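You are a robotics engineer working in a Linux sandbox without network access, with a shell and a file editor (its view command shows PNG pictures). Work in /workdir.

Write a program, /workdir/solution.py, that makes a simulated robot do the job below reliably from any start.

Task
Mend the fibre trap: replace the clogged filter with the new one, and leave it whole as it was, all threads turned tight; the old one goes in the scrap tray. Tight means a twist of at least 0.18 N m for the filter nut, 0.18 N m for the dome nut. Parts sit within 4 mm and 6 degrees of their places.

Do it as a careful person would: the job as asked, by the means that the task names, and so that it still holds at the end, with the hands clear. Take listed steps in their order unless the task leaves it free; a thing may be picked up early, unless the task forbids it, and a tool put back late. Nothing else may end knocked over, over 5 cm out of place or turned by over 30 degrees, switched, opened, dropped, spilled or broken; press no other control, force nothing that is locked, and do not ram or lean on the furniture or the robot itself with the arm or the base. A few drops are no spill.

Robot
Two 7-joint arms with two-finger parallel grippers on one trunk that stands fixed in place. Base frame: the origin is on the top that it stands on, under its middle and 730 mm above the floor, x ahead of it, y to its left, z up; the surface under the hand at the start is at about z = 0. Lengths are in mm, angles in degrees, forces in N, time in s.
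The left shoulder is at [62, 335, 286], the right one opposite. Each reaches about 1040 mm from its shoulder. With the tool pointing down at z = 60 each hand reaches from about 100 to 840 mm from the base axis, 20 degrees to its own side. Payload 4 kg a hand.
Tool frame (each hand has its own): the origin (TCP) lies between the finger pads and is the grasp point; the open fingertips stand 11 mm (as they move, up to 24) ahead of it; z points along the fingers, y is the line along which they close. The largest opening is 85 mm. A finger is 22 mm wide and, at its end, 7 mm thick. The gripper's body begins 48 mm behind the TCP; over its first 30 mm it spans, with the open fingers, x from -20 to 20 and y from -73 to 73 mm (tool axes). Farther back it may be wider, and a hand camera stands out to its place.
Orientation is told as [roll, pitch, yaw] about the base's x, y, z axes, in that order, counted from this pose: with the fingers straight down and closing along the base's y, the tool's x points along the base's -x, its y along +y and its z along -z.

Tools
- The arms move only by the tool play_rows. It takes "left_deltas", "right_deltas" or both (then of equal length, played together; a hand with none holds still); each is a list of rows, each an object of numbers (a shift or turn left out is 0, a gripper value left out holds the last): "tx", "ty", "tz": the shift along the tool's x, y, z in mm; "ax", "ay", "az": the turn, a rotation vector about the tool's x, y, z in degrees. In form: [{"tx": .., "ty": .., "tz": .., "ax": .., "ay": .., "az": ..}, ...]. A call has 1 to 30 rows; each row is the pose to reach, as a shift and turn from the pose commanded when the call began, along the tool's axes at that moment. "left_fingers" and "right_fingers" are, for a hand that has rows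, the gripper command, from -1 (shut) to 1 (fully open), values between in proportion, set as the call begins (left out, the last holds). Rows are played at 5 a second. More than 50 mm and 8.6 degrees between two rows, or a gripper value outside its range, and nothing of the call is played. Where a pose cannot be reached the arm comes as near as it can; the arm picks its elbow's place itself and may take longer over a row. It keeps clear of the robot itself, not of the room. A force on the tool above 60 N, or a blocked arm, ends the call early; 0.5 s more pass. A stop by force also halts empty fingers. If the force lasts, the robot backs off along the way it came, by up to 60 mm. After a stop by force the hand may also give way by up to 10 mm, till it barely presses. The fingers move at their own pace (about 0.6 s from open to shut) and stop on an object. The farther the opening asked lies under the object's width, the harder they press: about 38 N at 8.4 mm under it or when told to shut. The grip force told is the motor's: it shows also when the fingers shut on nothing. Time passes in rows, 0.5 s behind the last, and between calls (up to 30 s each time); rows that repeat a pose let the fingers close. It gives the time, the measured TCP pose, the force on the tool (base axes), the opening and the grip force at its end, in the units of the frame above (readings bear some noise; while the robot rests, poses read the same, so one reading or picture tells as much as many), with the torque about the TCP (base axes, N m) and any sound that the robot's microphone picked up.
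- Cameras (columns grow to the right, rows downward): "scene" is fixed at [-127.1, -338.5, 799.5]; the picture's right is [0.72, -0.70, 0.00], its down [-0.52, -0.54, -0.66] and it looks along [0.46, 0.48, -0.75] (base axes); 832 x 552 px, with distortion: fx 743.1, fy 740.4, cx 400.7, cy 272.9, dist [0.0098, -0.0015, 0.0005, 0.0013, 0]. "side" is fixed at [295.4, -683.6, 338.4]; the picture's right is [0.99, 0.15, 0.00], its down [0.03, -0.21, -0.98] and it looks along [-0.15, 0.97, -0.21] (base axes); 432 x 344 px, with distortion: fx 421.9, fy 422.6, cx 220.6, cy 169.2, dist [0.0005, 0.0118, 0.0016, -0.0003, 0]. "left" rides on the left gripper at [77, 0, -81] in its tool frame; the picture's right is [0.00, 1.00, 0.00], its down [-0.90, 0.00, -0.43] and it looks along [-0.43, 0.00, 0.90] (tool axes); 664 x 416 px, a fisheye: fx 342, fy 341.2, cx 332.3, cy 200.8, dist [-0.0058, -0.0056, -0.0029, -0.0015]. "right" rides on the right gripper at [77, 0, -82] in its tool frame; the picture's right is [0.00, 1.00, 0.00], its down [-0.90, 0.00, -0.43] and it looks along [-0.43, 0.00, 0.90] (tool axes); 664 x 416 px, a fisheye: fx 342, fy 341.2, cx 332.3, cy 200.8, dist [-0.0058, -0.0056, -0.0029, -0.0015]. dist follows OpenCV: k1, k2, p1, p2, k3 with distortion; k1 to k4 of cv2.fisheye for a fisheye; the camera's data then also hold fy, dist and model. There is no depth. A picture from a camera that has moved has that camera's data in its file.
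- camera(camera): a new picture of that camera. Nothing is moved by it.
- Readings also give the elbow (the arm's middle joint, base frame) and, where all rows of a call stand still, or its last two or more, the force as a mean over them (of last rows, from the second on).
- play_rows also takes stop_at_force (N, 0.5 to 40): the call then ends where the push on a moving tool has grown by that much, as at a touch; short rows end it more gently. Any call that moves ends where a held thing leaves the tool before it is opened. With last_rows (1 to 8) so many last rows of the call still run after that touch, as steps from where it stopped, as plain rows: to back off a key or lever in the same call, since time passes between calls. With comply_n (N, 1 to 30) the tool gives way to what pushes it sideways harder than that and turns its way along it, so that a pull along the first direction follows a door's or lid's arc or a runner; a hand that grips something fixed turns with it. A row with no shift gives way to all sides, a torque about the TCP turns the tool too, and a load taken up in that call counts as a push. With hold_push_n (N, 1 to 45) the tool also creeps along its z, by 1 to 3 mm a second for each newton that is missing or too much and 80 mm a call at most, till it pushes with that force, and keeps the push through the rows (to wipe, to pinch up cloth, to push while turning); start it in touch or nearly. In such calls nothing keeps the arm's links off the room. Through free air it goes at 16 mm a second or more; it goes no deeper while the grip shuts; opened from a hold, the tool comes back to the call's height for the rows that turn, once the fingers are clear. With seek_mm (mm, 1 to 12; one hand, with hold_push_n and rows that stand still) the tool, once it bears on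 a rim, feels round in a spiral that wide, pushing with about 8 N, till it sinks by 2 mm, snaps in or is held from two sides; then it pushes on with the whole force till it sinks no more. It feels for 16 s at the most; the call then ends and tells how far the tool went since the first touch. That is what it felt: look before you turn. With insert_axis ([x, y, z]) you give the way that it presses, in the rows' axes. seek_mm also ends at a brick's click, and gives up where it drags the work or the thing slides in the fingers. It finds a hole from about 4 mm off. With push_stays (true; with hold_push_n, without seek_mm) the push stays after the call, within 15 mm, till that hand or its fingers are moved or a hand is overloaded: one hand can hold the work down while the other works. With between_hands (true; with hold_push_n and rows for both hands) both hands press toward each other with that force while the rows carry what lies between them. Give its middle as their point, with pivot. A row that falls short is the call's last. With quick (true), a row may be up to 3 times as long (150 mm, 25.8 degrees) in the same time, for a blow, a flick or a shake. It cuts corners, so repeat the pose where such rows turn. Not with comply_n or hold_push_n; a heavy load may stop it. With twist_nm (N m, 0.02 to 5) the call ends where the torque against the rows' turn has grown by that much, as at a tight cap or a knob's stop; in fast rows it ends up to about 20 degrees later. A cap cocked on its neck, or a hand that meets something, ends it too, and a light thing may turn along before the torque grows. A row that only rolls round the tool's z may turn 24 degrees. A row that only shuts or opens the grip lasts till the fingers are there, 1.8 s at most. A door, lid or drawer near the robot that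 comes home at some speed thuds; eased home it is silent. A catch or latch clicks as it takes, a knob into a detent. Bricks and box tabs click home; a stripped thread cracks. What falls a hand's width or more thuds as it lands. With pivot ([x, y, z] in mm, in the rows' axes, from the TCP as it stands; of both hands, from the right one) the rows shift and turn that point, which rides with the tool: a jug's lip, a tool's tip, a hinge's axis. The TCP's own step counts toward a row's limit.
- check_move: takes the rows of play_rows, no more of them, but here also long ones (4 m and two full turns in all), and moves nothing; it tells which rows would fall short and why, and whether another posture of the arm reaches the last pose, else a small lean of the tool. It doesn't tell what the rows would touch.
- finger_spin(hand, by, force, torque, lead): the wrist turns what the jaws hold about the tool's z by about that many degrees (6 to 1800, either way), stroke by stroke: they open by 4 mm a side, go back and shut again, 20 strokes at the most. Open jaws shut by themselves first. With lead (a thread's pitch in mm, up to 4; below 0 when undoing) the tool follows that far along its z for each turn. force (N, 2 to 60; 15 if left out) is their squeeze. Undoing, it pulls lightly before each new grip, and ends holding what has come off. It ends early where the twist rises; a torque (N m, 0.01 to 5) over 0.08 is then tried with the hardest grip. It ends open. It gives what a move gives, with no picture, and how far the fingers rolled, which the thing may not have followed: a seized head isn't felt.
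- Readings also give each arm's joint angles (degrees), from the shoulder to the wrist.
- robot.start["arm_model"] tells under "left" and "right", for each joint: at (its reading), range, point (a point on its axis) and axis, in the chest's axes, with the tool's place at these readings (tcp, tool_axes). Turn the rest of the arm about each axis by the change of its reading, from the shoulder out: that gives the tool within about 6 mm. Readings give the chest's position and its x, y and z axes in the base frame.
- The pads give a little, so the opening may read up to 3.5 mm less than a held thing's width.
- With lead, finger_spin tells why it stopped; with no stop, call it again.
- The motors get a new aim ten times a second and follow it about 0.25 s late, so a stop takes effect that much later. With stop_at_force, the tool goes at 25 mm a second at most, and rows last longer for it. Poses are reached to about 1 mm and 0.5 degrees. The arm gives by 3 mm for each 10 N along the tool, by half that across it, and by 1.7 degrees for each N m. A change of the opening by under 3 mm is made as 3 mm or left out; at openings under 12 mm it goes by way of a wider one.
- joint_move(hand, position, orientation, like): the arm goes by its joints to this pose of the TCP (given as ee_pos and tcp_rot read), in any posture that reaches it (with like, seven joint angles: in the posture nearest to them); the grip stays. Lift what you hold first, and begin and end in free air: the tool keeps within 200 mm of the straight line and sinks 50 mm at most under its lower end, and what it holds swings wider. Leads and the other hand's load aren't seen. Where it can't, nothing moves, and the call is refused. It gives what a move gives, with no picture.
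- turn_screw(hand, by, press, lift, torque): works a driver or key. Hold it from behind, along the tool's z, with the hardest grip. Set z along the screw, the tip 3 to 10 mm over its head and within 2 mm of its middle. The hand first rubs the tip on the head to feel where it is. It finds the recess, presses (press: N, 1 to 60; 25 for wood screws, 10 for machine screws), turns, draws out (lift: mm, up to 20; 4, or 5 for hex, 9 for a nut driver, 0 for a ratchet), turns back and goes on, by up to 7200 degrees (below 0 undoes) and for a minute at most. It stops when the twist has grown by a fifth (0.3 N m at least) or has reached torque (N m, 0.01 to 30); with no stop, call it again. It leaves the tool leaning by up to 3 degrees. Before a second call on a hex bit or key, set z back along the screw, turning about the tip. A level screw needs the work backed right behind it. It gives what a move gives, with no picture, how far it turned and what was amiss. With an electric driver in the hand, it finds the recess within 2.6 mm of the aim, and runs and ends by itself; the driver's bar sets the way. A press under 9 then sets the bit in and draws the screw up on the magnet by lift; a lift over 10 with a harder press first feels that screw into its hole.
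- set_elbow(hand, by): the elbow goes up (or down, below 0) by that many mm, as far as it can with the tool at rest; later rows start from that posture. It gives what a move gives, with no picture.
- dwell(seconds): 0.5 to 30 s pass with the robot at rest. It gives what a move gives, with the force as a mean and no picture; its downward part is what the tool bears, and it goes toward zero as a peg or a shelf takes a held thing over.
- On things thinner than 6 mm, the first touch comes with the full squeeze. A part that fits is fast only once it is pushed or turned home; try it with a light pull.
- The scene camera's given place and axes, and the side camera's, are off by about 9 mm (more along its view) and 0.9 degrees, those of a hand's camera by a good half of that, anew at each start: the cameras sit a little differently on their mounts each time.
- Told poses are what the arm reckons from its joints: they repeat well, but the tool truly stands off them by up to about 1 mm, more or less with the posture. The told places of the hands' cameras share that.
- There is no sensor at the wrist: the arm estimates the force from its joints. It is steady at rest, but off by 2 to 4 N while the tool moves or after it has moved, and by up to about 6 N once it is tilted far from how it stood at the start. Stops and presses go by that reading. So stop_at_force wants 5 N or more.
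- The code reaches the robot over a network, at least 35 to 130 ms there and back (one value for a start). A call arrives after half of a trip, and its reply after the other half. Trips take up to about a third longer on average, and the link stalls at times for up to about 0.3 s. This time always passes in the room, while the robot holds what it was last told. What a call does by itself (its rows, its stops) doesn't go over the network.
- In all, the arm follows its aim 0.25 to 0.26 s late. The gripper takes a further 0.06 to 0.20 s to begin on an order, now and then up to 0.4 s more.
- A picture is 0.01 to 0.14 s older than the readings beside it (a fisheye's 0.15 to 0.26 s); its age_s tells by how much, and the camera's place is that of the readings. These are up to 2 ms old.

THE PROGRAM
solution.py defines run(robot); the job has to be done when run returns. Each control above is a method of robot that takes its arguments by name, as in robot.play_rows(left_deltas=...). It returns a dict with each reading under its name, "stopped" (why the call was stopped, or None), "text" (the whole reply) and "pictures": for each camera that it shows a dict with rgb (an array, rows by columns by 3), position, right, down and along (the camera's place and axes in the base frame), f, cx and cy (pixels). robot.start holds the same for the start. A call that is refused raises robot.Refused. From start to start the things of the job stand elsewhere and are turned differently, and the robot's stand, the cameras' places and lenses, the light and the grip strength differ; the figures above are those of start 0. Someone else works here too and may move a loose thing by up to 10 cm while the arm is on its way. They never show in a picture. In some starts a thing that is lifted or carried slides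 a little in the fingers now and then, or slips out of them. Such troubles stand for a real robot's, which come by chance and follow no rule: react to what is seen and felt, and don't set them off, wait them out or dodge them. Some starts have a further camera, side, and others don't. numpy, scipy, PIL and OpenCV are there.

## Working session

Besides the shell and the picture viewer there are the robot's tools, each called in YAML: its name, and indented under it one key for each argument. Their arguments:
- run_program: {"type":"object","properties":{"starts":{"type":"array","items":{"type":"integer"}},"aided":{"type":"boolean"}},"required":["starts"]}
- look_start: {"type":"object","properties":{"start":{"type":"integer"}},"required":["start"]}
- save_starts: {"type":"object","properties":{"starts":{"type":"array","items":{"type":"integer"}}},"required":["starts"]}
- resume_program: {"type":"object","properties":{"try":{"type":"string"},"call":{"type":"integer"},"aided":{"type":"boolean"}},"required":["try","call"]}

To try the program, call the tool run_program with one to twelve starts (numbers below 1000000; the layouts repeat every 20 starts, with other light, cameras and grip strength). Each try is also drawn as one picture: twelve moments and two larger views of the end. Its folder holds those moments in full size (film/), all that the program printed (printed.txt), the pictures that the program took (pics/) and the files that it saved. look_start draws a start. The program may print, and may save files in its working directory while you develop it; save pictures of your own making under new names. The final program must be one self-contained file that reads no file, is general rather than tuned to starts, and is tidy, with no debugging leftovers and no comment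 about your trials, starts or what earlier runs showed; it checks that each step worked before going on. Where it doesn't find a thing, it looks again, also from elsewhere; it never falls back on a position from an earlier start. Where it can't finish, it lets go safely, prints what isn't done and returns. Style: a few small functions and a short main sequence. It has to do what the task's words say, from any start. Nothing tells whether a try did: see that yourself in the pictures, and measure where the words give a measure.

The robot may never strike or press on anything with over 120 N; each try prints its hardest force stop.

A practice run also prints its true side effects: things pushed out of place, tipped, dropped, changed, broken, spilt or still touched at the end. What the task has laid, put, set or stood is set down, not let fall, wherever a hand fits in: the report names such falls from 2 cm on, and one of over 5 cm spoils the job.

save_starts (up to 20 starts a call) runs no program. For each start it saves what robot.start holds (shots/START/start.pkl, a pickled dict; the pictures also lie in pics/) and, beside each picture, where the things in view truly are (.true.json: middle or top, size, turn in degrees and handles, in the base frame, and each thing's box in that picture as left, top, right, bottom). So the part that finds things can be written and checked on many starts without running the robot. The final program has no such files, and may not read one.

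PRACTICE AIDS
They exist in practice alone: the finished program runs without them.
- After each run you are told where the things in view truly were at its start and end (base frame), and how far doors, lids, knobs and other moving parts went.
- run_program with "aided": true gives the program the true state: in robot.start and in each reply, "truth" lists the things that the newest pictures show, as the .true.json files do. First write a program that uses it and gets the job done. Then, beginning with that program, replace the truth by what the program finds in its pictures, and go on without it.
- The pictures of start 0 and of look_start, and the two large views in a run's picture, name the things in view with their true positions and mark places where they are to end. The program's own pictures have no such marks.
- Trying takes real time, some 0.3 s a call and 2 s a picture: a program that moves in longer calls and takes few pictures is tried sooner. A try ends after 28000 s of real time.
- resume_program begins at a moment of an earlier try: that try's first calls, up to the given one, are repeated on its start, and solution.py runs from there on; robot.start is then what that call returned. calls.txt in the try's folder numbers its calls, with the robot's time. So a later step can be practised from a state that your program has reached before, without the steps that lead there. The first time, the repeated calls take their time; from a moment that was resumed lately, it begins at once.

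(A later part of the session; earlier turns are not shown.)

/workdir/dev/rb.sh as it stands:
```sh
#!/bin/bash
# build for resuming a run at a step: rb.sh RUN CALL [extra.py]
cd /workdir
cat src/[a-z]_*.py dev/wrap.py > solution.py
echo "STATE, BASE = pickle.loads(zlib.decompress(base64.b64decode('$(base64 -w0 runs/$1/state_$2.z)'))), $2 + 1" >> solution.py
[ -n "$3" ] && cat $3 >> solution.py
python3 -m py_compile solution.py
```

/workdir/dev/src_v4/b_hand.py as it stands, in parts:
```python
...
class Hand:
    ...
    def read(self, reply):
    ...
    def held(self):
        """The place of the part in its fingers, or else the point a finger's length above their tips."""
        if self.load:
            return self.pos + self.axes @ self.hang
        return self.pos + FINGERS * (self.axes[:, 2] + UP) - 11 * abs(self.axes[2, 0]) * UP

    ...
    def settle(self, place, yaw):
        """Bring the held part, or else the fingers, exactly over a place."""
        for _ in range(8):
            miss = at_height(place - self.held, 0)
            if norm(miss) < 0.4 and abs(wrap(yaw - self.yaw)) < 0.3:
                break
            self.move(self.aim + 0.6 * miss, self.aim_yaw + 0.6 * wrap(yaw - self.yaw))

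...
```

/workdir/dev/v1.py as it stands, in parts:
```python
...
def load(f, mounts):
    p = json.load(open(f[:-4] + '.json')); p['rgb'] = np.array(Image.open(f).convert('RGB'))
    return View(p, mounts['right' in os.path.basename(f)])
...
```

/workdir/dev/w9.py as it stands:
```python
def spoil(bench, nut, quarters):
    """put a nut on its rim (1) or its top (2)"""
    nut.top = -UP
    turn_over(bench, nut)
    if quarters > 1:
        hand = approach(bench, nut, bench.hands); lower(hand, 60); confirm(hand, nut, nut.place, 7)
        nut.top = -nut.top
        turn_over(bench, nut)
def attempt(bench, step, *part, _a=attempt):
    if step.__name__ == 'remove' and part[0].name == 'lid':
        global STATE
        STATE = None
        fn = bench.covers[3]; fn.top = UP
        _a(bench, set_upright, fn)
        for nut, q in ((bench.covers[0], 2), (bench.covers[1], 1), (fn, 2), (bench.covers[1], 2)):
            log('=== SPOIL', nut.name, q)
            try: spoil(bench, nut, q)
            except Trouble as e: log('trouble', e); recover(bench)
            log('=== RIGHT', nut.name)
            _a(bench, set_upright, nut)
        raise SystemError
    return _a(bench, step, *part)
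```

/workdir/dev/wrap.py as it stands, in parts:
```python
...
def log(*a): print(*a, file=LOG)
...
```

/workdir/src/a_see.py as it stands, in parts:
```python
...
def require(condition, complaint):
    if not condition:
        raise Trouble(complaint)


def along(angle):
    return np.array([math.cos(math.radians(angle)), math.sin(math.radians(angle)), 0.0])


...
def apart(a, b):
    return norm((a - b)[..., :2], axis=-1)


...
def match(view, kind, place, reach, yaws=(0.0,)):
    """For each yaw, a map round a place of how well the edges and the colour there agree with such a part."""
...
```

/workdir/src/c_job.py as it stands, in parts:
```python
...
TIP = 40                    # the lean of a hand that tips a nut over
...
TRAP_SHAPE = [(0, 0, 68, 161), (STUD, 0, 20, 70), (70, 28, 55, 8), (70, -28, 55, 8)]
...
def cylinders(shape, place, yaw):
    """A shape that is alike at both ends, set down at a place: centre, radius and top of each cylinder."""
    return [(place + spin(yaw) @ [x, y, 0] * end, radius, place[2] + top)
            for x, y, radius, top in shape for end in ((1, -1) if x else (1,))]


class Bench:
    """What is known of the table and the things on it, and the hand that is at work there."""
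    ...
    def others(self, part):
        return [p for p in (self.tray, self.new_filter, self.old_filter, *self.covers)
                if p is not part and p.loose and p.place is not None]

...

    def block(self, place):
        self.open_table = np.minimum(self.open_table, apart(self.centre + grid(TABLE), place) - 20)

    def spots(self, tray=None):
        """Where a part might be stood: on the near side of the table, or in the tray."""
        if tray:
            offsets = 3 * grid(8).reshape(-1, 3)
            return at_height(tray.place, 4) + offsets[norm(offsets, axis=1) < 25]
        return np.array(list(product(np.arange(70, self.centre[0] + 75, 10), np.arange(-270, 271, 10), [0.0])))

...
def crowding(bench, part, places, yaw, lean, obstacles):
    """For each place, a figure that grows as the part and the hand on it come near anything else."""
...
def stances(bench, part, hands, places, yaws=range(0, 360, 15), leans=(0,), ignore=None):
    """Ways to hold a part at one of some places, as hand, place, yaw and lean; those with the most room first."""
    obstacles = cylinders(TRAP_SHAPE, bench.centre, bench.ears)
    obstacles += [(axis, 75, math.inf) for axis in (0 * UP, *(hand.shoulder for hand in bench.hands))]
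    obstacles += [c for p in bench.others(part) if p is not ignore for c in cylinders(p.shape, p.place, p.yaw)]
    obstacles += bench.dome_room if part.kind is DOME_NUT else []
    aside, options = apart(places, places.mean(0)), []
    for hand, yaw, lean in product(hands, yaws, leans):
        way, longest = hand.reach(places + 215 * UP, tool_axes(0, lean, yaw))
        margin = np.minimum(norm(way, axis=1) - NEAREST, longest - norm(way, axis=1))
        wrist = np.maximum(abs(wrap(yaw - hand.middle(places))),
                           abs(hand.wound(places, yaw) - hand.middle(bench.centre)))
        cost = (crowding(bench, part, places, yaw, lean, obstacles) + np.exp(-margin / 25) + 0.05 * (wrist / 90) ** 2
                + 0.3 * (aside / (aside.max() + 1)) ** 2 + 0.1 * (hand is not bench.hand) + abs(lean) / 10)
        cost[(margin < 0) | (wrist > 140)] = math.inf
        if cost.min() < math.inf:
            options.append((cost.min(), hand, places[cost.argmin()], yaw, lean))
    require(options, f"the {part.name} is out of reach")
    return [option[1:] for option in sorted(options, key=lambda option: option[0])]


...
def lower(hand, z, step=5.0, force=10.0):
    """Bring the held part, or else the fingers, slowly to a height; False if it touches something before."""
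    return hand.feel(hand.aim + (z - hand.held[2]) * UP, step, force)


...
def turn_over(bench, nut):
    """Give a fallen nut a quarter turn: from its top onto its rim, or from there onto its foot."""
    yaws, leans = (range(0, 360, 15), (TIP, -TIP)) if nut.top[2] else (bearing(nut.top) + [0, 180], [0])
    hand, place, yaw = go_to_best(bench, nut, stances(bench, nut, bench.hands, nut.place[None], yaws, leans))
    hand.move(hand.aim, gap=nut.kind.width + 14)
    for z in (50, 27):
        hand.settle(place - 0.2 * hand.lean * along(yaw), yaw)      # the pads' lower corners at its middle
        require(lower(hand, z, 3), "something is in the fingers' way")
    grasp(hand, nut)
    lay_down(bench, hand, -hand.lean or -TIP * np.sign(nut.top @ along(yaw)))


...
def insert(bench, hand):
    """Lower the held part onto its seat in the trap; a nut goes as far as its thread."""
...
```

```bash
cd /workdir && cat > dev/elbow.py <<'EOF'
import re,glob,pickle,sys,numpy as np
from scipy.spatial.transform import Rotation as R
from scipy.optimize import least_squares
s=pickle.load(open(sorted(glob.glob('/workdir/shots/*/start.pkl'))[0],'rb'))
def fk(side,q):
    m=s['arm_model'][side]; P=np.array(m['point']); A=np.array(m['axis']); pts=P[[3,5]].copy()
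    for k in (3,2,1,0):
        pts=R.from_rotvec(A[k]*(q[k]-m['at'][k]),degrees=True).apply(pts-P[k])+P[k]
    return pts+[0,0,285.7]
def elbow(side,pos,rot,j3,j4,x0):
    z=R.from_euler('xyz',rot,degrees=True).as_matrix()@[0,0,-1]; w=np.array(pos)-310*z
    r=least_squares(lambda x:fk(side,[*x,j3,j4])[1]-w,x0)
    return fk(side,[*r.x,j3,j4])[0],r.x
for f in sys.argv[1:]:
    best={}; x0={'L':[20,10],'R':[20,10]}
    for l in open(f+'/log.txt'):
        m=re.match(r'#(\d+) t\S+ ([LR]) .*-> (\[.*?\]) (\[.*?\]).* j\[(\S+), (\S+), (\S+)\]',l)
        if m and abs(int(m[5]))>15 and ' 1x' not in l and ' 2x' not in l:
            e,x=elbow({'L':'left','R':'right'}[m[2]],eval(m[3]),eval(m[4]),int(m[5]),int(m[6]),[20,10])
            if m[2] not in best or abs(e[1])>abs(best[m[2]][1][1]): best[m[2]]=(m[1],e.round(),m[5],eval(m[3])[:2])
    print(f[-12:],*[(k,v[0],v[1].tolist(),v[2]) for k,v in best.items()])
EOF
python3 dev/elbow.py runs/052_start138 runs/050_start13[0-9] runs/050_start12? 2>&1 | cut -c1-150
```

```text
052_start138 ('L', '654', [252.0, 473.0, 632.0], '-48') ('R', '234', [399.0, -467.0, 495.0], '-46')
050_start130 ('L', '590', [146.0, 236.0, 687.0], '41') ('R', '1207', [69.0, -332.0, 707.0], '-27')
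050_start131 ('L', '615', [119.0, 304.0, 702.0], '18') ('R', '36', [125.0, -202.0, 681.0], '19')
050_start132 ('L', '1109', [150.0, 258.0, 690.0], '-21') ('R', '1263', [125.0, -283.0, 699.0], '-17')
050_start133 ('L', '442', [95.0, 306.0, 704.0], '-19') ('R', '46', [138.0, -266.0, 694.0], '-16')
050_start135 ('L', '1068', [96.0, 306.0, 704.0], '-20') ('R', '46', [140.0, -266.0, 694.0], '-17')
050_start136 ('L', '583', [83.0, 321.0, 706.0], '30') ('R', '46', [171.0, -285.0, 689.0], '-19')
050_start137 ('L', '32', [130.0, 289.0, 699.0], '-33') ('R', '199', [106.0, -224.0, 690.0], '16')
050_start138 ('L', '995', [100.0, 304.0, 704.0], '-20') ('R', '856', [143.0, -260.0, 692.0], '16')
050_start139 ('L', '591', [215.0, 319.0, 677.0], '16') ('R', '206', [134.0, -161.0, 664.0], '21')
050_start121 ('L', '567', [119.0, 303.0, 701.0], '18') ('R', '49', [119.0, -249.0, 695.0], '-16')
050_start123 ('L', '5', [104.0, 287.0, 702.0], '-16') ('R', '200', [94.0, -314.0, 705.0], '-17')
050_start128 ('L', '32', [167.0, 203.0, 672.0], '-27') ('R', '58', [108.0, -259.0, 698.0], '27')
```

```bash
cd /workdir && python3 - <<'EOF'
import sys
sys.path.insert(0,'dev'); from ed import *
sub(C,"""        cost[(margin < 0) | (wrist > 140)] = math.inf
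""","""        sticks_out = abs(way + hand.shoulder)[:, 1] > np.maximum(abs(places[:, 1]) + 1, 250)
        cost[(margin < 0) | sticks_out | (wrist > (140 if abs(lean) < TIP else 60))] = math.inf
""")
EOF
cat > dev/t_reach.py <<'EOF'
import pickle,glob,sys,numpy as np
exec(open('/workdir/src/a_see.py').read()+open('/workdir/src/b_hand.py').read()+open('/workdir/src/c_job.py').read())
class R: start=pickle.load(open(sorted(glob.glob('/workdir/shots/*/start.pkl'))[0],'rb'))
import zlib
for r in ['050_start138','050_start139','050_start130','050_start133','050_start128']:
    f=sorted(glob.glob(f'runs/{r}/state_*.z'),key=lambda f:int(f.split('_')[-1][:-2]))
    st=[s for s in (pickle.loads(zlib.decompress(open(x,'rb').read())) for x in f) if s['step']=='refit' and s['part']=='filter nut'][0]
    b=Bench(R); b.centre,b.ears,b.dome_room,b.open_table=st['centre'],st['ears'],st['dome_room'],st['open'].astype(float)
    for p,v in zip([b.old_filter,b.new_filter,b.tray,*b.covers],st['parts']): p.loose,p.place,p.yaw=v
    nut=b.covers[3]; out=[]
    for h in b.hands:
        for lean in (40,-40):
            try:
                _,p,y,_=stances(b,nut,[h],b.spots(),leans=[lean])[0]
                obst=cylinders(TRAP_SHAPE,b.centre,b.ears)+[c for q in b.others(nut) for c in cylinders(q.shape,q.place,q.yaw)]
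                out.append('%s%d (%d,%d)y%d c%.2f'%(h.side[0],lean,p[0],p[1],y,crowding(b,nut,p[None],y,lean,obst)[0]))
                try: stances(b,nut,b.hands,p[None],leans=(40,-40))
                except Trouble: out[-1]+='!'
            except Trouble: out.append('%s%d none'%(h.side[0],lean))
    print(r[-3:],*out,sep=' | ')
    ok=0;n=0
    for p in b.spots()[::23]:
        n+=1
        try: stances(b,nut,b.hands,p[None],leans=(40,-40)); ok+=1
        except Trouble: pass
    print('  inverted pick reach',ok,n)
EOF
python3 dev/t_reach.py
```

```text
138 | l40 (330,-240)y75 c0.73 | l-40 (80,190)y120 c1.80 | r40 (80,210)y285 c0.72 | r-40 (300,-210)y210 c1.36
  inverted pick reach 72 72
139 | l40 (380,-180)y135 c0.95 | l-40 (180,270)y180 c0.64 | r40 (130,210)y285 c0.17 | r-40 (100,90)y225 c1.13
  inverted pick reach 84 84
130 | l40 (70,-210)y75 c1.47 | l-40 (190,270)y165 c2.37 | r40 (250,270)y285 c1.52 | r-40 (160,-270)y180 c1.79
  inverted pick reach 60 60
133 | l40 (310,-240)y90 c2.19 | l-40 (110,220)y75 c1.92 | r40 (70,210)y300 c0.81 | r-40 (310,-250)y255 c3.18
  inverted pick reach 60 60
128 | l40 (90,-200)y60 c0.40 | l-40 (70,-100)y135 c1.87 | r40 (350,150)y285 c5.24 | r-40 (170,-270)y180 c0.78
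  inverted pick reach 72 72
```

```bash
cd /workdir && python3 - <<'EOF'
import sys
sys.path.insert(0,'dev'); from ed import *
sub(C,"""        sticks_out = abs(way + hand.shoulder)[:, 1] > np.maximum(abs(places[:, 1]) + 1, 250)
        cost[(margin < 0) | sticks_out | (wrist > (140 if abs(lean) < TIP else 60))] = math.inf
""","""        cost[(margin < 0) | (wrist > (140 if abs(lean) < TIP else 60))] = math.inf
        cost[bench.outside(way + hand.shoulder) > bench.outside(places) + 1] = math.inf
""")
sub(C,'''    def block(self, place):''','''    def outside(self, points):
        """How far points lie outside the middle of the table, where a leaning wrist meets no wall."""
        return apart(points, np.clip(points, [150, -250, 0], [self.centre[0] + 150, 250, 0]))

    def block(self, place):''')
EOF
python3 dev/t_reach.py; dev/rb.sh 050_start138 472 dev/w9.py
```

```text
138 | l40 (330,-240)y75 c0.73 | l-40 (80,190)y120 c1.80 | r40 (80,210)y285 c0.72 | r-40 (330,-240)y240 c1.77
  inverted pick reach 72 72
139 | l40 (380,-180)y135 c0.95 | l-40 (180,270)y180 c0.64 | r40 (130,210)y285 c0.17 | r-40 (130,70)y255 c1.01
  inverted pick reach 84 84
130 | l40 (70,-210)y75 c1.47 | l-40 (190,270)y165 c2.37 | r40 (250,270)y285 c1.52 | r-40 (160,-270)y180 c1.79
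  inverted pick reach 60 60
133 | l40 (310,-240)y90 c2.19 | l-40 (90,220)y90 c2.11 | r40 (70,210)y300 c0.81 | r-40 (70,100)y240 c2.70
  inverted pick reach 60 60
128 | l40 (90,-200)y60 c0.40 | l-40 (110,-80)y105 c1.50 | r40 (350,150)y285 c5.24 | r-40 (170,-270)y180 c0.78
  inverted pick reach 72 72
```

resume_program:
  try: "050_start138"
  call: 472
  aided: true

```text
start 138: the program ran to its end; ended at 2679 s after 938 calls; force stops 0; side effects: none; picture: runs/053_start138/film.png
truly, at the start (base frame, mm): new filter middle [225.0, -219.0, 34.0], turned 78.0 degrees; foam sleeve middle [287.0, 30.0, 51.0], turned -90.0 degrees; filter lid middle [287.0, 30.0, 92.0], turned -90.0 degrees; trap dome middle [287.0, 30.0, 106.0], turned -90.0 degrees; filter nut middle [287.0, 30.0, 105.0], turned -90.0 degrees; dome nut middle [287.0, 118.0, 63.0], turned -90.0 degrees; dome nut middle [287.0, -58.0, 63.0], turned -90.0 degrees; scrap tray top [245.0, 242.0, 4.0], turned -54.0 degrees; fibre trap leaflet middle [552.0, 35.0, 133.0], turned -90.0 degrees; scrap tray middle [245.0, 242.0, 15.0], turned -54.0 degrees; clamp bar middle [297.0, -327.0, 21.0], turned 0.0 degrees; clamp bar middle [297.0, -375.0, 21.0], turned 0.0 degrees
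truly, at the end (base frame, mm): new filter middle [225.0, -219.0, 34.0], turned 78.0 degrees; foam sleeve middle [287.0, 30.0, 51.0], turned -90.0 degrees; filter lid middle [287.0, 30.0, 92.0], turned -90.0 degrees; trap dome middle [140.0, -131.0, 56.0], turned -90.0 degrees; filter nut middle [126.0, 138.0, 7.0], turned 126.0 degrees; dome nut middle [197.0, -164.0, 8.0], turned 140.0 degrees; dome nut middle [81.0, 180.0, 12.0], turned 33.0 degrees; scrap tray top [245.0, 242.0, 4.0], turned -54.0 degrees; scrap tray middle [245.0, 242.0, 15.0], turned -54.0 degrees
set_upright: it slipped out of the fingers
set_upright: the right dome nut is out of reach
set_upright: the right dome nut is out of reach
set_upright: the right dome nut is out of reach
set_upright: the right dome nut is out of reach
set_upright: the right dome nut is out of reach
set_upright: the right dome nut is out of reach
set_upright: the right dome nut is out of reach
set_upright: the right dome nut is out of reach
calls 937 t 2678.7 cpu 106
```

```bash
cd /workdir; grep -E "===|posture r 8|go_to_best|!!|trouble|thud|blocked|turn_over|lay_down" runs/053_start138/log.txt | sed 's/\[\[.*\]\] = //; s/ cpu.*//; s/\. \([]0-9-]\)/ \1/g; s/  */ /g; s/<< go_to_best . [a-z ]*nut/ go/' | cut -c1-110 | awk 'NR>8' | tr '\n' ';' | sed 's/===/\n===/g' | cut -c1-1100; python3 dev/elbow.py runs/053_start138
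```

```text
 posture r 8 [ 88.33 172.45 0. ] q 0.82 top [0 0 1.] err [-1.67 0.45 0. ] tyaw 145.0 tilt 0;
=== SPOIL left dome nut 2;>> turn_over . left dome nut @86; go [right [119.14 140.39 0. ] 285];>> lay_down . right -40 @106; go [right [ 330 -240. 0.] 240]; go [right [ 329.87 -240.62 0. ] 240]; posture r 8 [ 334.4 -231.33 -0. ] q 0.83 top [0.5 0.87 0. ] err [-0.6 0.67 5. ] tyaw -28.0 tilt 90;>> turn_over . left dome nut @138; go [left [ 334.4 -231.33 -0. ] -120.00];>> lay_down . left -40.00 @162; go [left [ 70 220. 0.] 105];
=== RIGHT left dome nut; go [right [ 69.9 219.66 0. ] 135]; posture r 8 [ 71.21 211.08 0. ] q 0.83 top [-0 -0 -1.] err [-1.79 0.08 0. ] tyaw -97.0 tilt 180;>> turn_over . left dome nut @199; go [left [ 71.21 211.08 0. ] 120];>> lay_down . left 40 @224; go [left [ 360 -240. 0.] 90]; | heard: thud;!! lay_down it slipped out of the fingers @240;!! turn_over it slipped out of the fingers @240;!! set_upright it slipped out of the fingers @240; go [left [ 201.34 -161.48 -0. ] 150]; posture r 8 [ 196.64 -163.3 0. ] q 0.69 top [0 0 1.] err [-0.36 0.7 1. ] tyaw 140.0 tilt 7;
=== SPOIL right dome nut 1;>> turn_over . right dome nut @266; go [left [ 347.84 -169.78 0. ] 75];>> lay_down . left -40 @294; | heard: thud;!! go_to_best it slipped out of the fingers @296;!! lay_down it slipped out of the fingers @296;!! turn_over it slipped out of the fingers @296;trouble it slipped out of the fingers;
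=== RIGHT right dome nut; go [left [386.69 -61.82 -0. ] 15]; posture r 8 [386.52 -61.7 -0. ] q 0.79 top [0.94 0.34 0. ] err [0.52 0.3 5. ] tyaw -73.0 tilt 90;>> turn_over . right dome nut @322; go [left [386.52 -61.7 -0. ] 20.00];>> lay_down . left -40.00 @347; go [left [ 70 220. 0.] 105]; go [right [ 69.82 219.88 0. ] 135]; go [right [ 73.04 200.98 -0. ] 135]; posture r 8 [ 72.88 200.6 0. ] q 0.75 top [0 0 1.] err [-1.12 -0.4 0. ] tyaw 87.0 tilt 0;
=== SPOIL filter nut 2;>> turn_over . filter nut @393; go [left [ 88.33 172.45 0. ] 120];>> lay_down . left 40 @417; go [left [ 350 -220. 0.] 75]; go [left [ 349.53 -221.48 0. ] 240]; posture r 8 [ 352.85 -213.49 -0. ] q 0.76 top [0.17 0.98 0. ] err [ 0.85 -0.49 5. ] tyaw 165.0 tilt 90;>> turn_over . filter nut @455; go [right [ 352.85 -213.49 -0. ] -100.00];>> lay_down . right -40.00 @474; go [right [ 360 -250. 0.] 255];
=== RIGHT filter nut; go [right [ 360.55 -249.24 0. ] 255]; go [right [ 364.7 -235.64 -0. ] 270]; posture r 8 [ 365.77 -236.15 -0. ] q 0.79 top [-0 -0 -1.] err [-1.23 -0.15 -0. ] tyaw -130.0 tilt 180;>> turn_over . filter nut @518; go [left [ 365.77 -236.15 -0. ] 90];>> lay_down . left -40 @550; go [left [ 90 160. 0.] 120]; go [right [ 89.69 158.75 0. ] 135]; posture r 8 [ 89.97 151.06 -0. ] q 0.75 top [-0.5 0.87 0. ] err [-1.03 0.06 5. ] tyaw -150.0 tilt 90;>> turn_over . filter nut @590; go [right [ 89.97 151.06 -0. ] 300.00];>> lay_down . right 40.00 @615; go [right [120 160. 0.] 285]; go [right [119.91 160.73 0. ] 165]; go [right [124.5 138.63 0. ] 210]; posture r 8 [124.94 138.08 0. ] q 0.77 top [0 0 1.] err [-1.06 0.08 0. ] tyaw 126.0 tilt 0;
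=== SPOIL right dome nut 2;>> turn_over . right dome nut @655; go [right [ 72.88 200.6 0. ] 285];>> lay_down . right -40 @673; go [right [ 360 -250. 0.] 255]; go [right [ 360.58 -248.59 0. ] 270]; posture r 8 [ 362.44 -237.38 -0. ] q 0.78 top [0.17 0.98 0. ] err [-0.56 0.62 5. ] tyaw -14.0 tilt 90;>> turn_over . right dome nut @708; go [right [ 362.44 -237.38 -0. ] -100.00];>> lay_down . right -40.00 @730; go [right [ 360 -250. 0.] 255];
=== RIGHT right dome nut; go [right [ 361.2 -249.76 0. ] 270]; posture r 8 [ 363.91 -238.03 0. ] q 0.84 top [-0 -0 -1.] ;>> turn_over . right dome nut @766; go [left [ 363.91 -238.03 0. ] 90];>> lay_down . left -40 @798; go [left [ 80 190. 0.] 120]; go [right [ 80.04 189.28 0. ] 135]; posture r 8 [ 80.65 180.14 -0. ] q 0.79 top [-0.5 0.87 0. ] err [-0.35 0.14 5. ] tyaw 33.0 tilt 90;>> turn_over . right dome nut @838;!! go_to_best the right dome nut is out of reach @839;!! turn_over the right dome nut is out of reach @839;!! set_upright the right dome nut is out of reach @839; go [right [ 80.65 180.14 -0. ] 135]; posture r 8 [ 80.73 180.45 -0. ] q 0.78 top [-0.5 0.87 0. ] err [-0.27 0.45 5. ] tyaw 33.0 tilt 90;>> turn_over . right dome nut @852;!! go_to_best the right dome nut is out of reach @853;!! turn_over the right dome nut is out of reach @853;!! set_upright the right dome nut is out of reach @853; go [right [ 80.73 180.45 -0. ] 135]; posture r 8 [ 80.7 180.5 -0 ] q 0.79 top [-0.5 0.87 0. ] err [-0.3 0.5 5 ] tyaw 33.0 tilt 90;>> turn_over . right dome nut @866;!! go_to_best the 
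053_start138 ('L', '441', [188.0, 375.0, 684.0], '-46') ('R', '109', [246.0, -379.0, 660.0], '-58')
```

```bash
cd /workdir && python3 - <<'EOF'
import sys
sys.path.insert(0,'dev'); from ed import *
sub(C,"""        cost[(margin < 0) | (wrist > (140 if abs(lean) < TIP else 60))] = math.inf
        cost[bench.outside(way + hand.shoulder) > bench.outside(places) + 1] = math.inf
""","""        if abs(lean) == TIP:
            cost += np.where(wrist > 60, math.inf, outside / 30)
        cost[(margin < 0) | (wrist > 140) | (bench.outside(way + hand.shoulder) > outside + 1)] = math.inf
""")
sub(C,"""    aside, options = apart(places, places.mean(0)), []
""","""    aside, outside, options = apart(places, places.mean(0)), bench.outside(places), []
""")
sub(C,"""    for z in (50, 27):
        hand.settle(place - 0.2 * hand.lean * along(yaw), yaw)      # the pads' lower corners at its middle
        require(lower(hand, z, 3), "something is in the fingers' way")
""","""    for z in (50, 33, 25.5 if hand.lean else 28):
        hand.settle(place - hand.lean / 6 * along(yaw), yaw)        # the pads' lower corners near its middle
        require(lower(hand, z, 3) or hand.held[2] < 28, "something is in the fingers' way")
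""")
EOF
python3 dev/t_reach.py | grep -v inverted; sed -i 's/((bench.covers\[0\], 2), (bench.covers\[1\], 1), (fn, 2), (bench.covers\[1\], 2))/((bench.covers[0], 2), (bench.covers[1], 2), (bench.covers[0], 2))/' dev/w9.py; dev/rb.sh 050_start138 472 dev/w9.py
```

```text
138 | l40 (330,-240)y75 c0.73 | l-40 (110,200)y90 c2.12 | r40 (110,200)y270 c1.68 | r-40 (330,-240)y240 c1.77
139 | l40 (380,-180)y135 c0.95 | l-40 (150,190)y90 c1.07 | r40 (150,210)y270 c0.25 | r-40 (140,60)y255 c1.28
130 | l40 (80,-220)y90 c1.09 | l-40 (190,270)y165 c2.37 | r40 (250,270)y285 c1.52 | r-40 (160,-270)y180 c1.79
133 | l40 (310,-240)y90 c2.19 | l-40 (90,220)y90 c2.11 | r40 (110,220)y270 c1.39 | r-40 (310,-250)y255 c3.18
128 | l40 (150,-230)y90 c1.22 | l-40 (110,-80)y105 c1.50 | r40 (350,150)y285 c5.24 | r-40 (170,-270)y180 c0.78
```

resume_program:
  try: "050_start138"
  call: 472
  aided: true

```text
start 138: the program ran to its end; ended at 2626 s after 885 calls; force stops 0; side effects: none; picture: runs/054_start138/film.png
truly, at the start (base frame, mm): new filter middle [225.0, -219.0, 34.0], turned 78.0 degrees; foam sleeve middle [287.0, 30.0, 51.0], turned -90.0 degrees; filter lid middle [287.0, 30.0, 92.0], turned -90.0 degrees; trap dome middle [287.0, 30.0, 106.0], turned -90.0 degrees; filter nut middle [287.0, 30.0, 105.0], turned -90.0 degrees; dome nut middle [287.0, 118.0, 63.0], turned -90.0 degrees; dome nut middle [287.0, -58.0, 63.0], turned -90.0 degrees; scrap tray top [245.0, 242.0, 4.0], turned -54.0 degrees; fibre trap leaflet middle [552.0, 35.0, 133.0], turned -90.0 degrees; scrap tray middle [245.0, 242.0, 15.0], turned -54.0 degrees; clamp bar middle [297.0, -327.0, 21.0], turned 0.0 degrees; clamp bar middle [297.0, -375.0, 21.0], turned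 0.0 degrees
truly, at the end (base frame, mm): new filter middle [225.0, -219.0, 34.0], turned 78.0 degrees; foam sleeve middle [287.0, 30.0, 51.0], turned -90.0 degrees; filter lid middle [287.0, 30.0, 92.0], turned -90.0 degrees; trap dome middle [140.0, -131.0, 56.0], turned -90.0 degrees; filter nut middle [110.0, 178.0, 7.0], turned 114.0 degrees; dome nut middle [96.0, 212.0, 12.0], turned 0.0 degrees; dome nut middle [367.0, -222.0, 7.0], turned 46.0 degrees; scrap tray top [245.0, 242.0, 4.0], turned -54.0 degrees; scrap tray middle [245.0, 242.0, 15.0], turned -54.0 degrees
set_upright: the left dome nut is out of reach
set_upright: the left dome nut is out of reach
set_upright: the left dome nut is out of reach
set_upright: the left dome nut is out of reach
set_upright: the left dome nut is out of reach
set_upright: the left dome nut is out of reach
set_upright: the left dome nut is out of reach
set_upright: the left dome nut is out of reach
calls 884 t 2625.2 cpu 102
```

```bash
cd /workdir; grep -E "===|posture r 8|go_to_best|!! turn|trouble|thud|blocked|lay_down" runs/054_start138/log.txt | sed 's/\[\[.*\]\] = //; s/ cpu.*//; s/\. \([]0-9-]\)/ \1/g; s/  */ /g; s/<< go_to_best . [a-z ]*nut/ go/; s/ posture r 8 .*top/top/; s/err.*//; s/\.[0-9]*//g' | cut -c1-110 | tr '\n' ';' | sed 's/===/\n===/g' | cut -c1-420; grep -m4 -A3 "!! go_to_best" -B4 runs/054_start138/log.txt | grep "      |" | grep -v "head pan" | head -4 | cut -c1-330
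```

```text
 go [right [ 309 -288 -0 ] 270];top [-0 -0 0 ] ; go [left [ 307 -285 0 ] -120];>> lay_down  left -40 @52; go [left [110 200 0] 90]; go [right [109 199 0 ] 135]; go [right [107 178 0 ] 135];top [0 0 1] ;
=== SPOIL left dome nut 2; go [right [119 140 0 ] 285];>> lay_down  right -40 @118; go [right [ 330 -240 0] 240]; go [right [ 330 -241 0 ] 240]; go [right [ 334 -231 -0 ] 285];top [0 0 0 ] ; go [left [ 334 -231 -0 ] -120];>> lay_down  left -40 @187; go [left [100 220 0] 90];
=== RIGHT left dome nut; go [right [100 220 0 ] 135]; go [right [ 98 207 -0 ] 135];top [-0 -0 -1] ; go [right [ 98 207 -0 ] 270];>> lay_down  right -40 @259; go [right [ 330 -240 0] 240]; go [right [ 329 -240 0 ] 240];top [-0 -0 0 ] ; go [left [ 333 -233 0 ] -120];>> lay_down  left -40 @331; go [left [100 220 0] 90]; go [right [100 219 0 ] 150]; go [right [ 98 202 0 ] 135];top [0 0 1] ;
=== SPOIL right dome nut 2; go [left [ 347 -169 0 ] 75];>> lay_down  left -40 @400; go [left [120 140 0] 105]; go [right [120 140 0 ] 285];top [ 0 -0 0 ] ; go [right [122 131 -0 ] 290];>> lay_down  right 40 @447; go [right [360 270 0] 195];
=== RIGHT right dome nut; go [left [361 270 0 ] 30];top [-0 -0 -1] ; go [right [350 268 0 ] 195];>> lay_down  right -40 @509; go [right [ 360 -250 0] 255]; go [right [ 360 -249 0 ] 270];top [-0 -0 0 ] ; go [right [ 361 -240 0 ] -110];>> lay_down  right -40 @565; go [right [ 360 -250 0] 255]; go [right [ 360 -248 0 ] 270]; go [right [ 366 -223 0 ] 270];top [0 0 1] ;
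=== SPOIL left dome nut 2; go [right [ 98 203 0 ] 285];>> lay_down  right -40 @625; go [right [ 340 -260 0] 240]; go [right [ 340 -261 0 ] 255];top [0 0 0 ] ; go [right [ 344 -252 -0 ] -120];>> lay_down  right -40 @678; go [right [ 340 -260 0] 240];
=== RIGHT left dome nut; go [right [ 338 -261 0 ] 255]; go [right [ 348 -242 0 ] 240];top [-0 -0 -1] ; go [left [ 348 -242 0 ] 75];>> lay_down  left -40 @742; go [left [100 220 0] 90]; go [right [ 99 221 0 ] 135];top [0 1 0] ;!! go_to_best the left dome nut is out of reach @779;!! turn_over the left dome nut is out of reach @779; go [right [ 95 212 -0 ] 135];top [0 1 0] ;!! go_to_best the left dome nut is out of reac
      | right hand would fall short: row 7, 8 (row 7: the arm would meet the other arm; short by 29.0 mm and 0.0 degrees; no clear posture reaches the last pose from here; it does with the tool turned by [11.0, 11.0, 0.0] degrees about the base axes)
      | right hand would fall short: row 7, 8 (row 7: the arm would meet the other arm; short by 29.0 mm and 0.0 degrees; no clear posture reaches the last pose from here; it does with the tool turned by [11.0, 11.0, 0.0] degrees about the base axes)
      | right hand would fall short: row 7, 8 (row 7: the arm would meet the other arm; short by 27.0 mm and 0.0 degrees; no clear posture reaches the last pose from here; it does with the tool turned by [11.0, 11.0, 0.0] degrees about the base axes)
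      | right hand would fall short: row 7, 8 (row 7: the arm would meet the other arm; short by 29.0 mm and 0.0 degrees; no clear posture reaches the last pose from here; it does with the tool turned by [11.0, 11.0, 0.0] degrees about the base axes)
```

```bash
cd /workdir && ls && ls dev && wc -l src/*.py && cat dev/build.sh && cat src/a_see.py
```

```text
__pycache__
dev
pics
runs
shots
solution.py
src
start0
arm0.py
build.sh
cam.py
ctx.sh
ed.py
elbow.py
lg.sh
lib.py
m.png
m1.png
m2.png
mont.py
pic.py
posture.py
rb.sh
scenes0.png
scenes12.png
scenes18.png
scenes6.png
see0.py
shots.py
sleeve.py
slips.py
spy.py
src_v1
src_v2
src_v3
src_v4
summ.py
t1.py
t2.py
t3.py
t4.py
t5.py
t6.py
t7.py
t_post.py
t_reach.py
tw.py
v1.py
v2.py
v3.pkl
v3.py
v4.py
w0.py
w1.py
w2.py
w3.py
w4.py
w5.py
w6.py
w7.py
w8.py
w9.py
wrap.py
x0.py
x1.py
x2.py
x3.py
x4.py
x5.py
x6.py
x7.py
x8.py
x9.py
xb.sh
y1.py
y2.py
y3.py
y4.py
y5.py
y6.py
y7.py
y8.py
y9.py
z0.py
z1.py
z2.py
z3.py
z4.py
z5.py
zoom.py
  326 src/a_see.py
  155 src/b_hand.py
  674 src/c_job.py
 1155 total
#!/bin/bash
cd /workdir
cat src/[a-z]_*.py > solution.py
if [ "$1" = dev ]; then cat dev/wrap.py >> solution.py; fi
if [ "$1" = survey ]; then sed 's/^STOP_AFTER_SURVEY = False/STOP_AFTER_SURVEY = True/' dev/wrap.py >> solution.py; fi
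python3 -m py_compile solution.py && wc -l solution.py
"""Replace the filter of the fibre trap. Lengths are in mm, angles in degrees, in the base frame."""
import math
from dataclasses import dataclass, replace
from itertools import combinations, product

import cv2
import numpy as np
from numpy.linalg import norm
from scipy.optimize import least_squares
from scipy.spatial.transform import Rotation

UP = np.array([0.0, 0.0, 1.0])


class Trouble(Exception):
    """A step has not worked."""


def require(condition, complaint):
    if not condition:
        raise Trouble(complaint)


def along(angle):
    return np.array([math.cos(math.radians(angle)), math.sin(math.radians(angle)), 0.0])


def bearing(vector):
    return np.degrees(np.arctan2(vector[..., 1], vector[..., 0]))


def apart(a, b):
    return norm((a - b)[..., :2], axis=-1)


def wrap(angle, period=360):
    return (angle + period / 2) % period - period / 2


def spin(angle):
    return Rotation.from_euler("z", angle, degrees=True).as_matrix()


def at_height(point, z):
    return np.array([point[0], point[1], z], float)


# ------------------------------------------------------------------ the parts

def circle(radius, z, x=0.0, foot=False):
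    """Edge points as rows of x, y, z, normal and a flag for edges seen only from their own side."""
    normals = [along(a) for a in np.linspace(0, 360, int(24 + 3 * radius), endpoint=False)]
    return np.array([[*(radius * n + [x, 0, z]), *n, foot] for n in normals])


def both_ends(edges):
    return np.vstack([edges, np.multiply(edges, [-1, -1, 1, -1, -1, 1, 1])])


def dome_outline():
    ear = [[x, 12 * s, z, 0, s, 0, z == 0] for x in range(60, 100, 2) for s in (-1, 1) for z in (0, 6)]
    ear += [[101, y, 6, 1, 0, 0, False] for y in range(-10, 11, 2)]
    return np.vstack([both_ends([*ear, *circle(3.9, 6, STUD)]), circle(17, 111), circle(56, 0, foot=True)])


def tray_outline():
    return both_ends([[x, 55, 30, 0, 1, 0, False] for x in range(-50, 51, 2)]
                     + [[65, y, 30, 1, 0, 0, False] for y in range(-40, 41, 2)])


PAINTS = {
    "black": lambda r, g, b: (g < 0.55) & (r < 1.3 * g + 0.03) & (b < 1.5 * g + 0.03),
    "yellow": lambda r, g, b: (b < 0.55 * g) & (r < 1.6 * g),
    "blue": lambda r, g, b: b > 1.7 * r,
    "red": lambda r, g, b: (r > 1.35 * g) & (g < 1.3 * b + 0.03) & (r > 0.15),
    "pale": lambda r, g, b: (g > 0.3) & (abs(r - g) < 0.15 * g) & (abs(b - g) < 0.2 * g),
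    "grey": lambda r, g, b: (g < 1.1) & (abs(r - g) < 0.2 * g + 0.02) & (abs(b - g) < 0.2 * g + 0.02),
    "dull": lambda r, g, b: (g < 0.8) & (r < 1.5 * g) & (b < 1.3 * g),
}


@dataclass(frozen=True, eq=False)
class Kind:
    """What a part is like. A part's place is the middle of its underside."""
    outline: np.ndarray     # its edges
    paint: tuple            # colour of the top face, and the two radii between which it shows
    radius: float
    height: float
    seat: float = 0.0       # height of its place in the whole trap
    entry: float = 0.0      # height of its place where it meets what guides it there
    hold: float = 0.0       # height of the grasp point over its place
    width: float = 0.0      # between the pads
    squeeze: float = 0.0    # opening asked to hold it
    thread: float = 0.0     # length of thread that a nut runs down


STUD = 88.0                 # from the rod to each stud
PITCH = 1.0
FILTER_OUTLINE = np.vstack([circle(22, 68), circle(12, 68)])
DOME_NUT = Kind(np.vstack([circle(12.1, 14), circle(3.35, 14), circle(12.6, 0, foot=True)]), ("black", 5, 10),
                radius=13, height=14, seat=56, entry=70, hold=28, width=25, thread=6)
FILTER_NUT = Kind(np.vstack([circle(13.1, 14), circle(3.35, 14), circle(13.6, 0, foot=True)]), ("yellow", 5, 11),
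                  radius=14, height=14, seat=98, entry=112, hold=28, width=27, thread=6)
LID = Kind(np.vstack([circle(29, 3), circle(12, 13), circle(3.5, 13)]), ("grey", 5, 10),
           radius=29, height=13, seat=85, entry=112, hold=29.5, width=24)
SLEEVE = Kind(np.vstack([circle(28.5, 69), circle(7.5, 69)]), ("blue", 10, 25),
              radius=28.5, height=69, seat=16, entry=82, hold=56, width=57, squeeze=55.6)
OLD_FILTER = Kind(FILTER_OUTLINE, ("dull", 14, 20), radius=22, height=68, seat=14, entry=30, hold=61, width=44)
NEW_FILTER = replace(OLD_FILTER, paint=("pale", 14, 20))
DOME = Kind(dome_outline(), (), radius=56, height=111, seat=50, entry=70, hold=108, width=34)
NECK = Kind(circle(17, 111), (), radius=17, height=111, seat=50)
HEM = Kind(np.array([e for e in circle(28.5, 0) if e[0] < -18]), (), radius=28.5, height=0)     # the sleeve's foot
TRAY = Kind(tray_outline(), ("red", 25, 45), radius=80, height=30)
MARKS = (DOME_NUT, DOME_NUT, NECK)      # what shows where the trap's two studs and its rod stand


# ------------------------------------------------------------------ seeing

class View:
    """A hand camera's picture, in colours relative to the table's, and where it was taken."""

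    def __init__(self, picture, mount):
        self.lens = picture
        u, _, vt = np.linalg.svd(np.array([picture[k] for k in ("right", "down", "along")], float))
        self.told_eye, self.told_axes = np.array(picture["position"], float), u @ vt
        self.correct(mount)
        rgb = cv2.GaussianBlur(picture["rgb"].astype(np.float32), (0, 0), 0.7)
        colours = rgb[::4, ::4].reshape(-1, 3)
        light = colours.sum(1)
        self.image = rgb / np.median(colours[light >= np.percentile(light, 60)], axis=0)

    def correct(self, mount):
        """Allow for the camera's shift and turn on its mount."""
        self.eye = self.told_eye + mount[:3] @ self.told_axes
        self.axes = Rotation.from_rotvec(mount[3:], degrees=True).as_matrix() @ self.told_axes

    def ray(self, point):
        return self.axes @ (point - self.eye)

    def sample(self, points):
        """The colours seen at a grid of points; black outside the picture."""
        x, y, z = np.moveaxis((points - self.eye) @ self.axes.T, -1, 0)
        off = np.hypot(x, y) + 1e-9
        angle = np.arctan2(off, z)
        scale = angle * np.polyval([*self.lens["dist"][3::-1], 1], np.minimum(angle, 1.3) ** 2) / off
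        u = self.lens["f"] * x * scale + self.lens["cx"]
        v = self.lens["fy"] * y * scale + self.lens["cy"]
        return cv2.remap(self.image, u.astype(np.float32), v.astype(np.float32), cv2.INTER_CUBIC).clip(0)

    def plan(self, centre, half):
        """The level plane round a point as seen from straight above, at a pixel to the mm."""
        return self.sample(centre + grid(half))


@dataclass
class Sighting:
    place: np.ndarray
    yaw: float
    quality: float          # share of the outline that lies on edges, times the share of right colour
    top: np.ndarray = None  # the way that the top of a fallen nut faces


def grid(half):
    x, y = np.meshgrid(*2 * [np.arange(-half, half + 1.0)])
    return np.dstack([x, y, 0 * x])


def slopes(plan):
    light = np.log(plan + 0.15)
    return [cv2.Sobel(light, cv2.CV_32F, *order, scale=1 / 8) for order in ((1, 0), (0, 1))]


def painted(plan, paint):
    return PAINTS[paint](*np.moveaxis(plan, -1, 0))


def turned(outline, yaw):
    return outline[:, :3] @ spin(yaw).T, outline[:, 3:6] @ spin(yaw).T


def match(view, kind, place, reach, yaws=(0.0,)):
    """For each yaw, a map round a place of how well the edges and the colour there agree with such a part."""
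    size = int(apart(kind.outline[:, :3], UP).max() + 2)
    half = reach + size
    score = np.zeros((len(yaws), 2 * half + 1, 2 * half + 1), np.float32)
    for z in np.unique(kind.outline[:, 2]):
        gx, gy = slopes(view.plan(place + z * UP, half))
        energy = (gx * gx + gy * gy).sum(2) + 0.03 ** 2
        edges = (gx * gx - gy * gy).sum(2) / energy, (2 * gx * gy).sum(2) / energy
        for layer, yaw in zip(score, yaws):
            points, normals = turned(kind.outline[kind.outline[:, 2] == z], yaw)
            (x, y, _), (nx, ny, _) = (points + size).round().astype(int).T, normals.T
            for seen, wanted in zip(edges, (nx * nx - ny * ny, 2 * nx * ny)):
                kernel = np.zeros((2 * size + 1, 2 * size + 1))
                np.add.at(kernel, (y, x), wanted / len(kind.outline))
                layer += cv2.filter2D(seen, -1, kernel)
    if kind.paint:
        paint, inner, outer = kind.paint
        ring = abs(norm(grid(outer), axis=2) - (inner + outer) / 2) <= (outer - inner) / 2
        face = painted(view.plan(place + kind.height * UP, half), paint)
        score *= cv2.filter2D(face.astype(np.float32), -1, ring / ring.sum())
    return score[:, size:-size, size:-size]


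def fit(view, kind, place, yaw=0.0, z_slack=0.01):
    """Lay the part's outline on the edges near it: its place, its yaw and the share of edges met."""
    place, z = np.array(place, float), place[2]
    steps = np.arange(-16, 17) / 4
    for span in (2.5, 2.0, 1.5, 1.2, 1.2):
        points, normals = turned(kind.outline, yaw)
        sight = place + points - view.eye
        outward = (normals * sight).sum(1)
        seen = (kind.outline[:, 6] == 0) | (outward < 0)
        pixel = norm(sight, axis=1, keepdims=True) / view.lens["f"]
        profile = view.sample((place + points)[:, None] + (pixel * steps)[..., None] * normals[:, None])
        edge = 4 * norm(np.gradient(profile, axis=1), axis=2)
        crest = (edge[:, 1:-1] >= edge[:, :-2]) & (edge[:, 1:-1] > edge[:, 2:])
        k = 1 + (crest * edge[:, 1:-1] * np.exp(-0.5 * (steps[1:-1] / span) ** 2)).argmax(1)
        a, b, c = (edge[np.arange(len(k)), k + d] for d in (-1, 0, 1))
        found = steps[k] + np.clip((a - c) / np.minimum(a - 2 * b + c, -1e-9), -1, 1) / 8
        trust = seen * b ** 2 / (b ** 2 + (0.08 * (profile.mean((1, 2)) + 0.15)) ** 2)
        effect = np.c_[normals[:, :2], -outward / sight[:, 2],
                       np.radians(np.cross(points, normals)[:, 2])] / pixel
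        prior, shift = np.array([1e-3, 1e-3, z_slack ** -2, 1e-3]), np.zeros(4)
        for _ in range(6):
            miss = found - effect @ shift
            weighted = effect.T * trust / (1 + (miss / (0.4 * span)) ** 2) ** 2
            shift = np.linalg.solve(weighted @ effect + np.diag(prior),
                                    weighted @ found + prior * [0, 0, z - place[2], 0])
        place, yaw = place + shift[:3], yaw + shift[3]
    return place, yaw, float((trust * (abs(miss) < 1)).sum() / seen.sum())


def sightings(view, kind, place, reach, yaws=(0.0,), count=1):
    """The likeliest such parts within reach of a place and at its height."""
    maps, places = match(view, kind, place, reach, yaws), place + grid(reach)
    score = np.where(apart(places, place) <= reach, maps.max(0), -1)
    for _ in range(count):
        k = np.unravel_index(score.argmax(), score.shape)
        spot, yaw, share = fit(view, kind, places[k], yaws[maps[:, k[0], k[1]].argmax()])
        yield Sighting(spot, yaw, math.sqrt(share * max(score[k], 0)))
        score[apart(places, places[k]) < 20] = -1


def sight(view, kind, place, reach, yaws=(0.0,)):
    return next(sightings(view, kind, place, reach, yaws))


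def figure(view, kind, place, top):
    """A nut with its top facing some way, as the flat figure on the table that a view would show of it."""
    turn, eye = Rotation.align_vectors([top], [UP])[0], view.eye - place
    middle = (kind.height if top[2] else kind.width) / 2 * UP
    knob, collar = (kind.width / 2 - 0.3, (-3, 7), 255), (7, (-7, 0), 255)
    hole = (3.35, [7 * np.sign(top @ (eye - middle))], 0)
    mask = np.zeros((201, 201), np.uint8)
    for radius, ends, shade in (knob, collar, hole):
        rays = middle + turn.apply(np.vstack([circle(radius, z)[:, :3] for z in ends])) - eye
        flat = (eye - rays * eye[2] / rays[:, 2:])[:, :2]
        cv2.fillConvexPoly(mask, cv2.convexHull((2 * flat + 100).round().astype(np.int32)), shade)
    edge = cv2.Canny(mask, 100, 200) > 0
    normals = np.transpose([slope[edge] for slope in slopes(cv2.GaussianBlur(mask / np.float32(255), (0, 0), 1.5))])
    normals /= norm(normals, axis=1, keepdims=True)
    return replace(kind, outline=np.c_[grid(100)[edge] / 2, normals, 0 * normals], paint=())


def postures(view, kind, near, reach):
    """Sightings of a nut that may lie any way up. The best of many figures fits anything a little, so it rates less."""
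    rough = [seen.place for seen in sightings(view, kind, near, reach, count=4) if seen.quality > 0.2]
    for place in rough if reach > 20 else [near]:
        options = [replace(sight(view, figure(view, kind, place, top), place, 9), top=top)
                   for top in (UP, -UP, *map(along, range(0, 360, 10)))]
        best = max(options, key=lambda seen: seen.quality)
        yield replace(best, quality=best.quality - 0.1)


def find_marks(view, near):
    """Two black nuts at the studs' distance with the dome's neck between them, the left one first."""
    best, marks = 0.3, None
    for a, b in combinations(sightings(view, DOME_NUT, at_height(near, DOME_NUT.seat), 300, count=8), 2):
        if abs(apart(a.place, b.place) - 2 * STUD) < 10:
            neck = sight(view, NECK, at_height((a.place + b.place) / 2, NECK.seat), 10)
            quality = min(a.quality, b.quality, neck.quality)
            if quality > best:
                best, marks = quality, np.array([*sorted((a.place, b.place), key=lambda p: -p[1]), neck.place])
    return marks


def calibrate(views, marks):
    """The camera's error on its mount and the marks' places, from pictures of them taken all round."""
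    tops = np.outer([kind.height for kind in MARKS], UP)

    def misfit(guess):
        spots = np.c_[guess[6:].reshape(-1, 2), marks[:, 2]] + tops
        for view in views:
            view.correct(guess[:6])
        return np.concatenate([guess[:3] * 0.06, guess[3:6] * 0.5, [apart(*spots[:2]) - 2 * STUD]]
                              + [view.ray(spots[k]) - ray * norm(spots[k] - view.eye) for view, k, ray in rays])

    guess = np.r_[np.zeros(6), marks[:, :2].ravel()]
    for reach in (18, 6, 3):
        rays = []
        for view, k in product(views, range(3)):
            seen = sight(view, MARKS[k], marks[k], reach)
            if seen.quality > 0.4:
                ray = view.ray(seen.place + tops[k])
                rays.append((view, k, ray / norm(ray)))
        guess = least_squares(misfit, guess, loss="cauchy", f_scale=0.5).x
        misses = norm(misfit(guess)[7:].reshape(-1, 3), axis=1)
        marks = np.c_[guess[6:].reshape(-1, 2), marks[:, 2]]
    require((misses < 1).sum() >= 1.5 * len(views), "the pictures of the trap do not agree")
    return guess[:6], marks


def bare_table(view, centre, half):
    """A mask round a point on the table of the wide areas that are seen to be bare."""
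    plan = view.plan(centre, half)
    gx, gy = slopes(cv2.GaussianBlur(plan, (0, 0), 1.0))
    room = distances((np.hypot(gx, gy).mean(2) < 0.025) & painted(plan, "pale"))
    areas = cv2.connectedComponents((room > 12).astype(np.uint8))[1]
    return distances(~np.isin(areas, areas[room > 55]), edge=True) <= 12


def distances(mask, edge=False):
    """How far each point of a mask lies inside it."""
    padded = np.pad(mask, 1, constant_values=edge).astype(np.uint8)
    return cv2.distanceTransform(padded, cv2.DIST_L2, 5)[1:-1, 1:-1]
```

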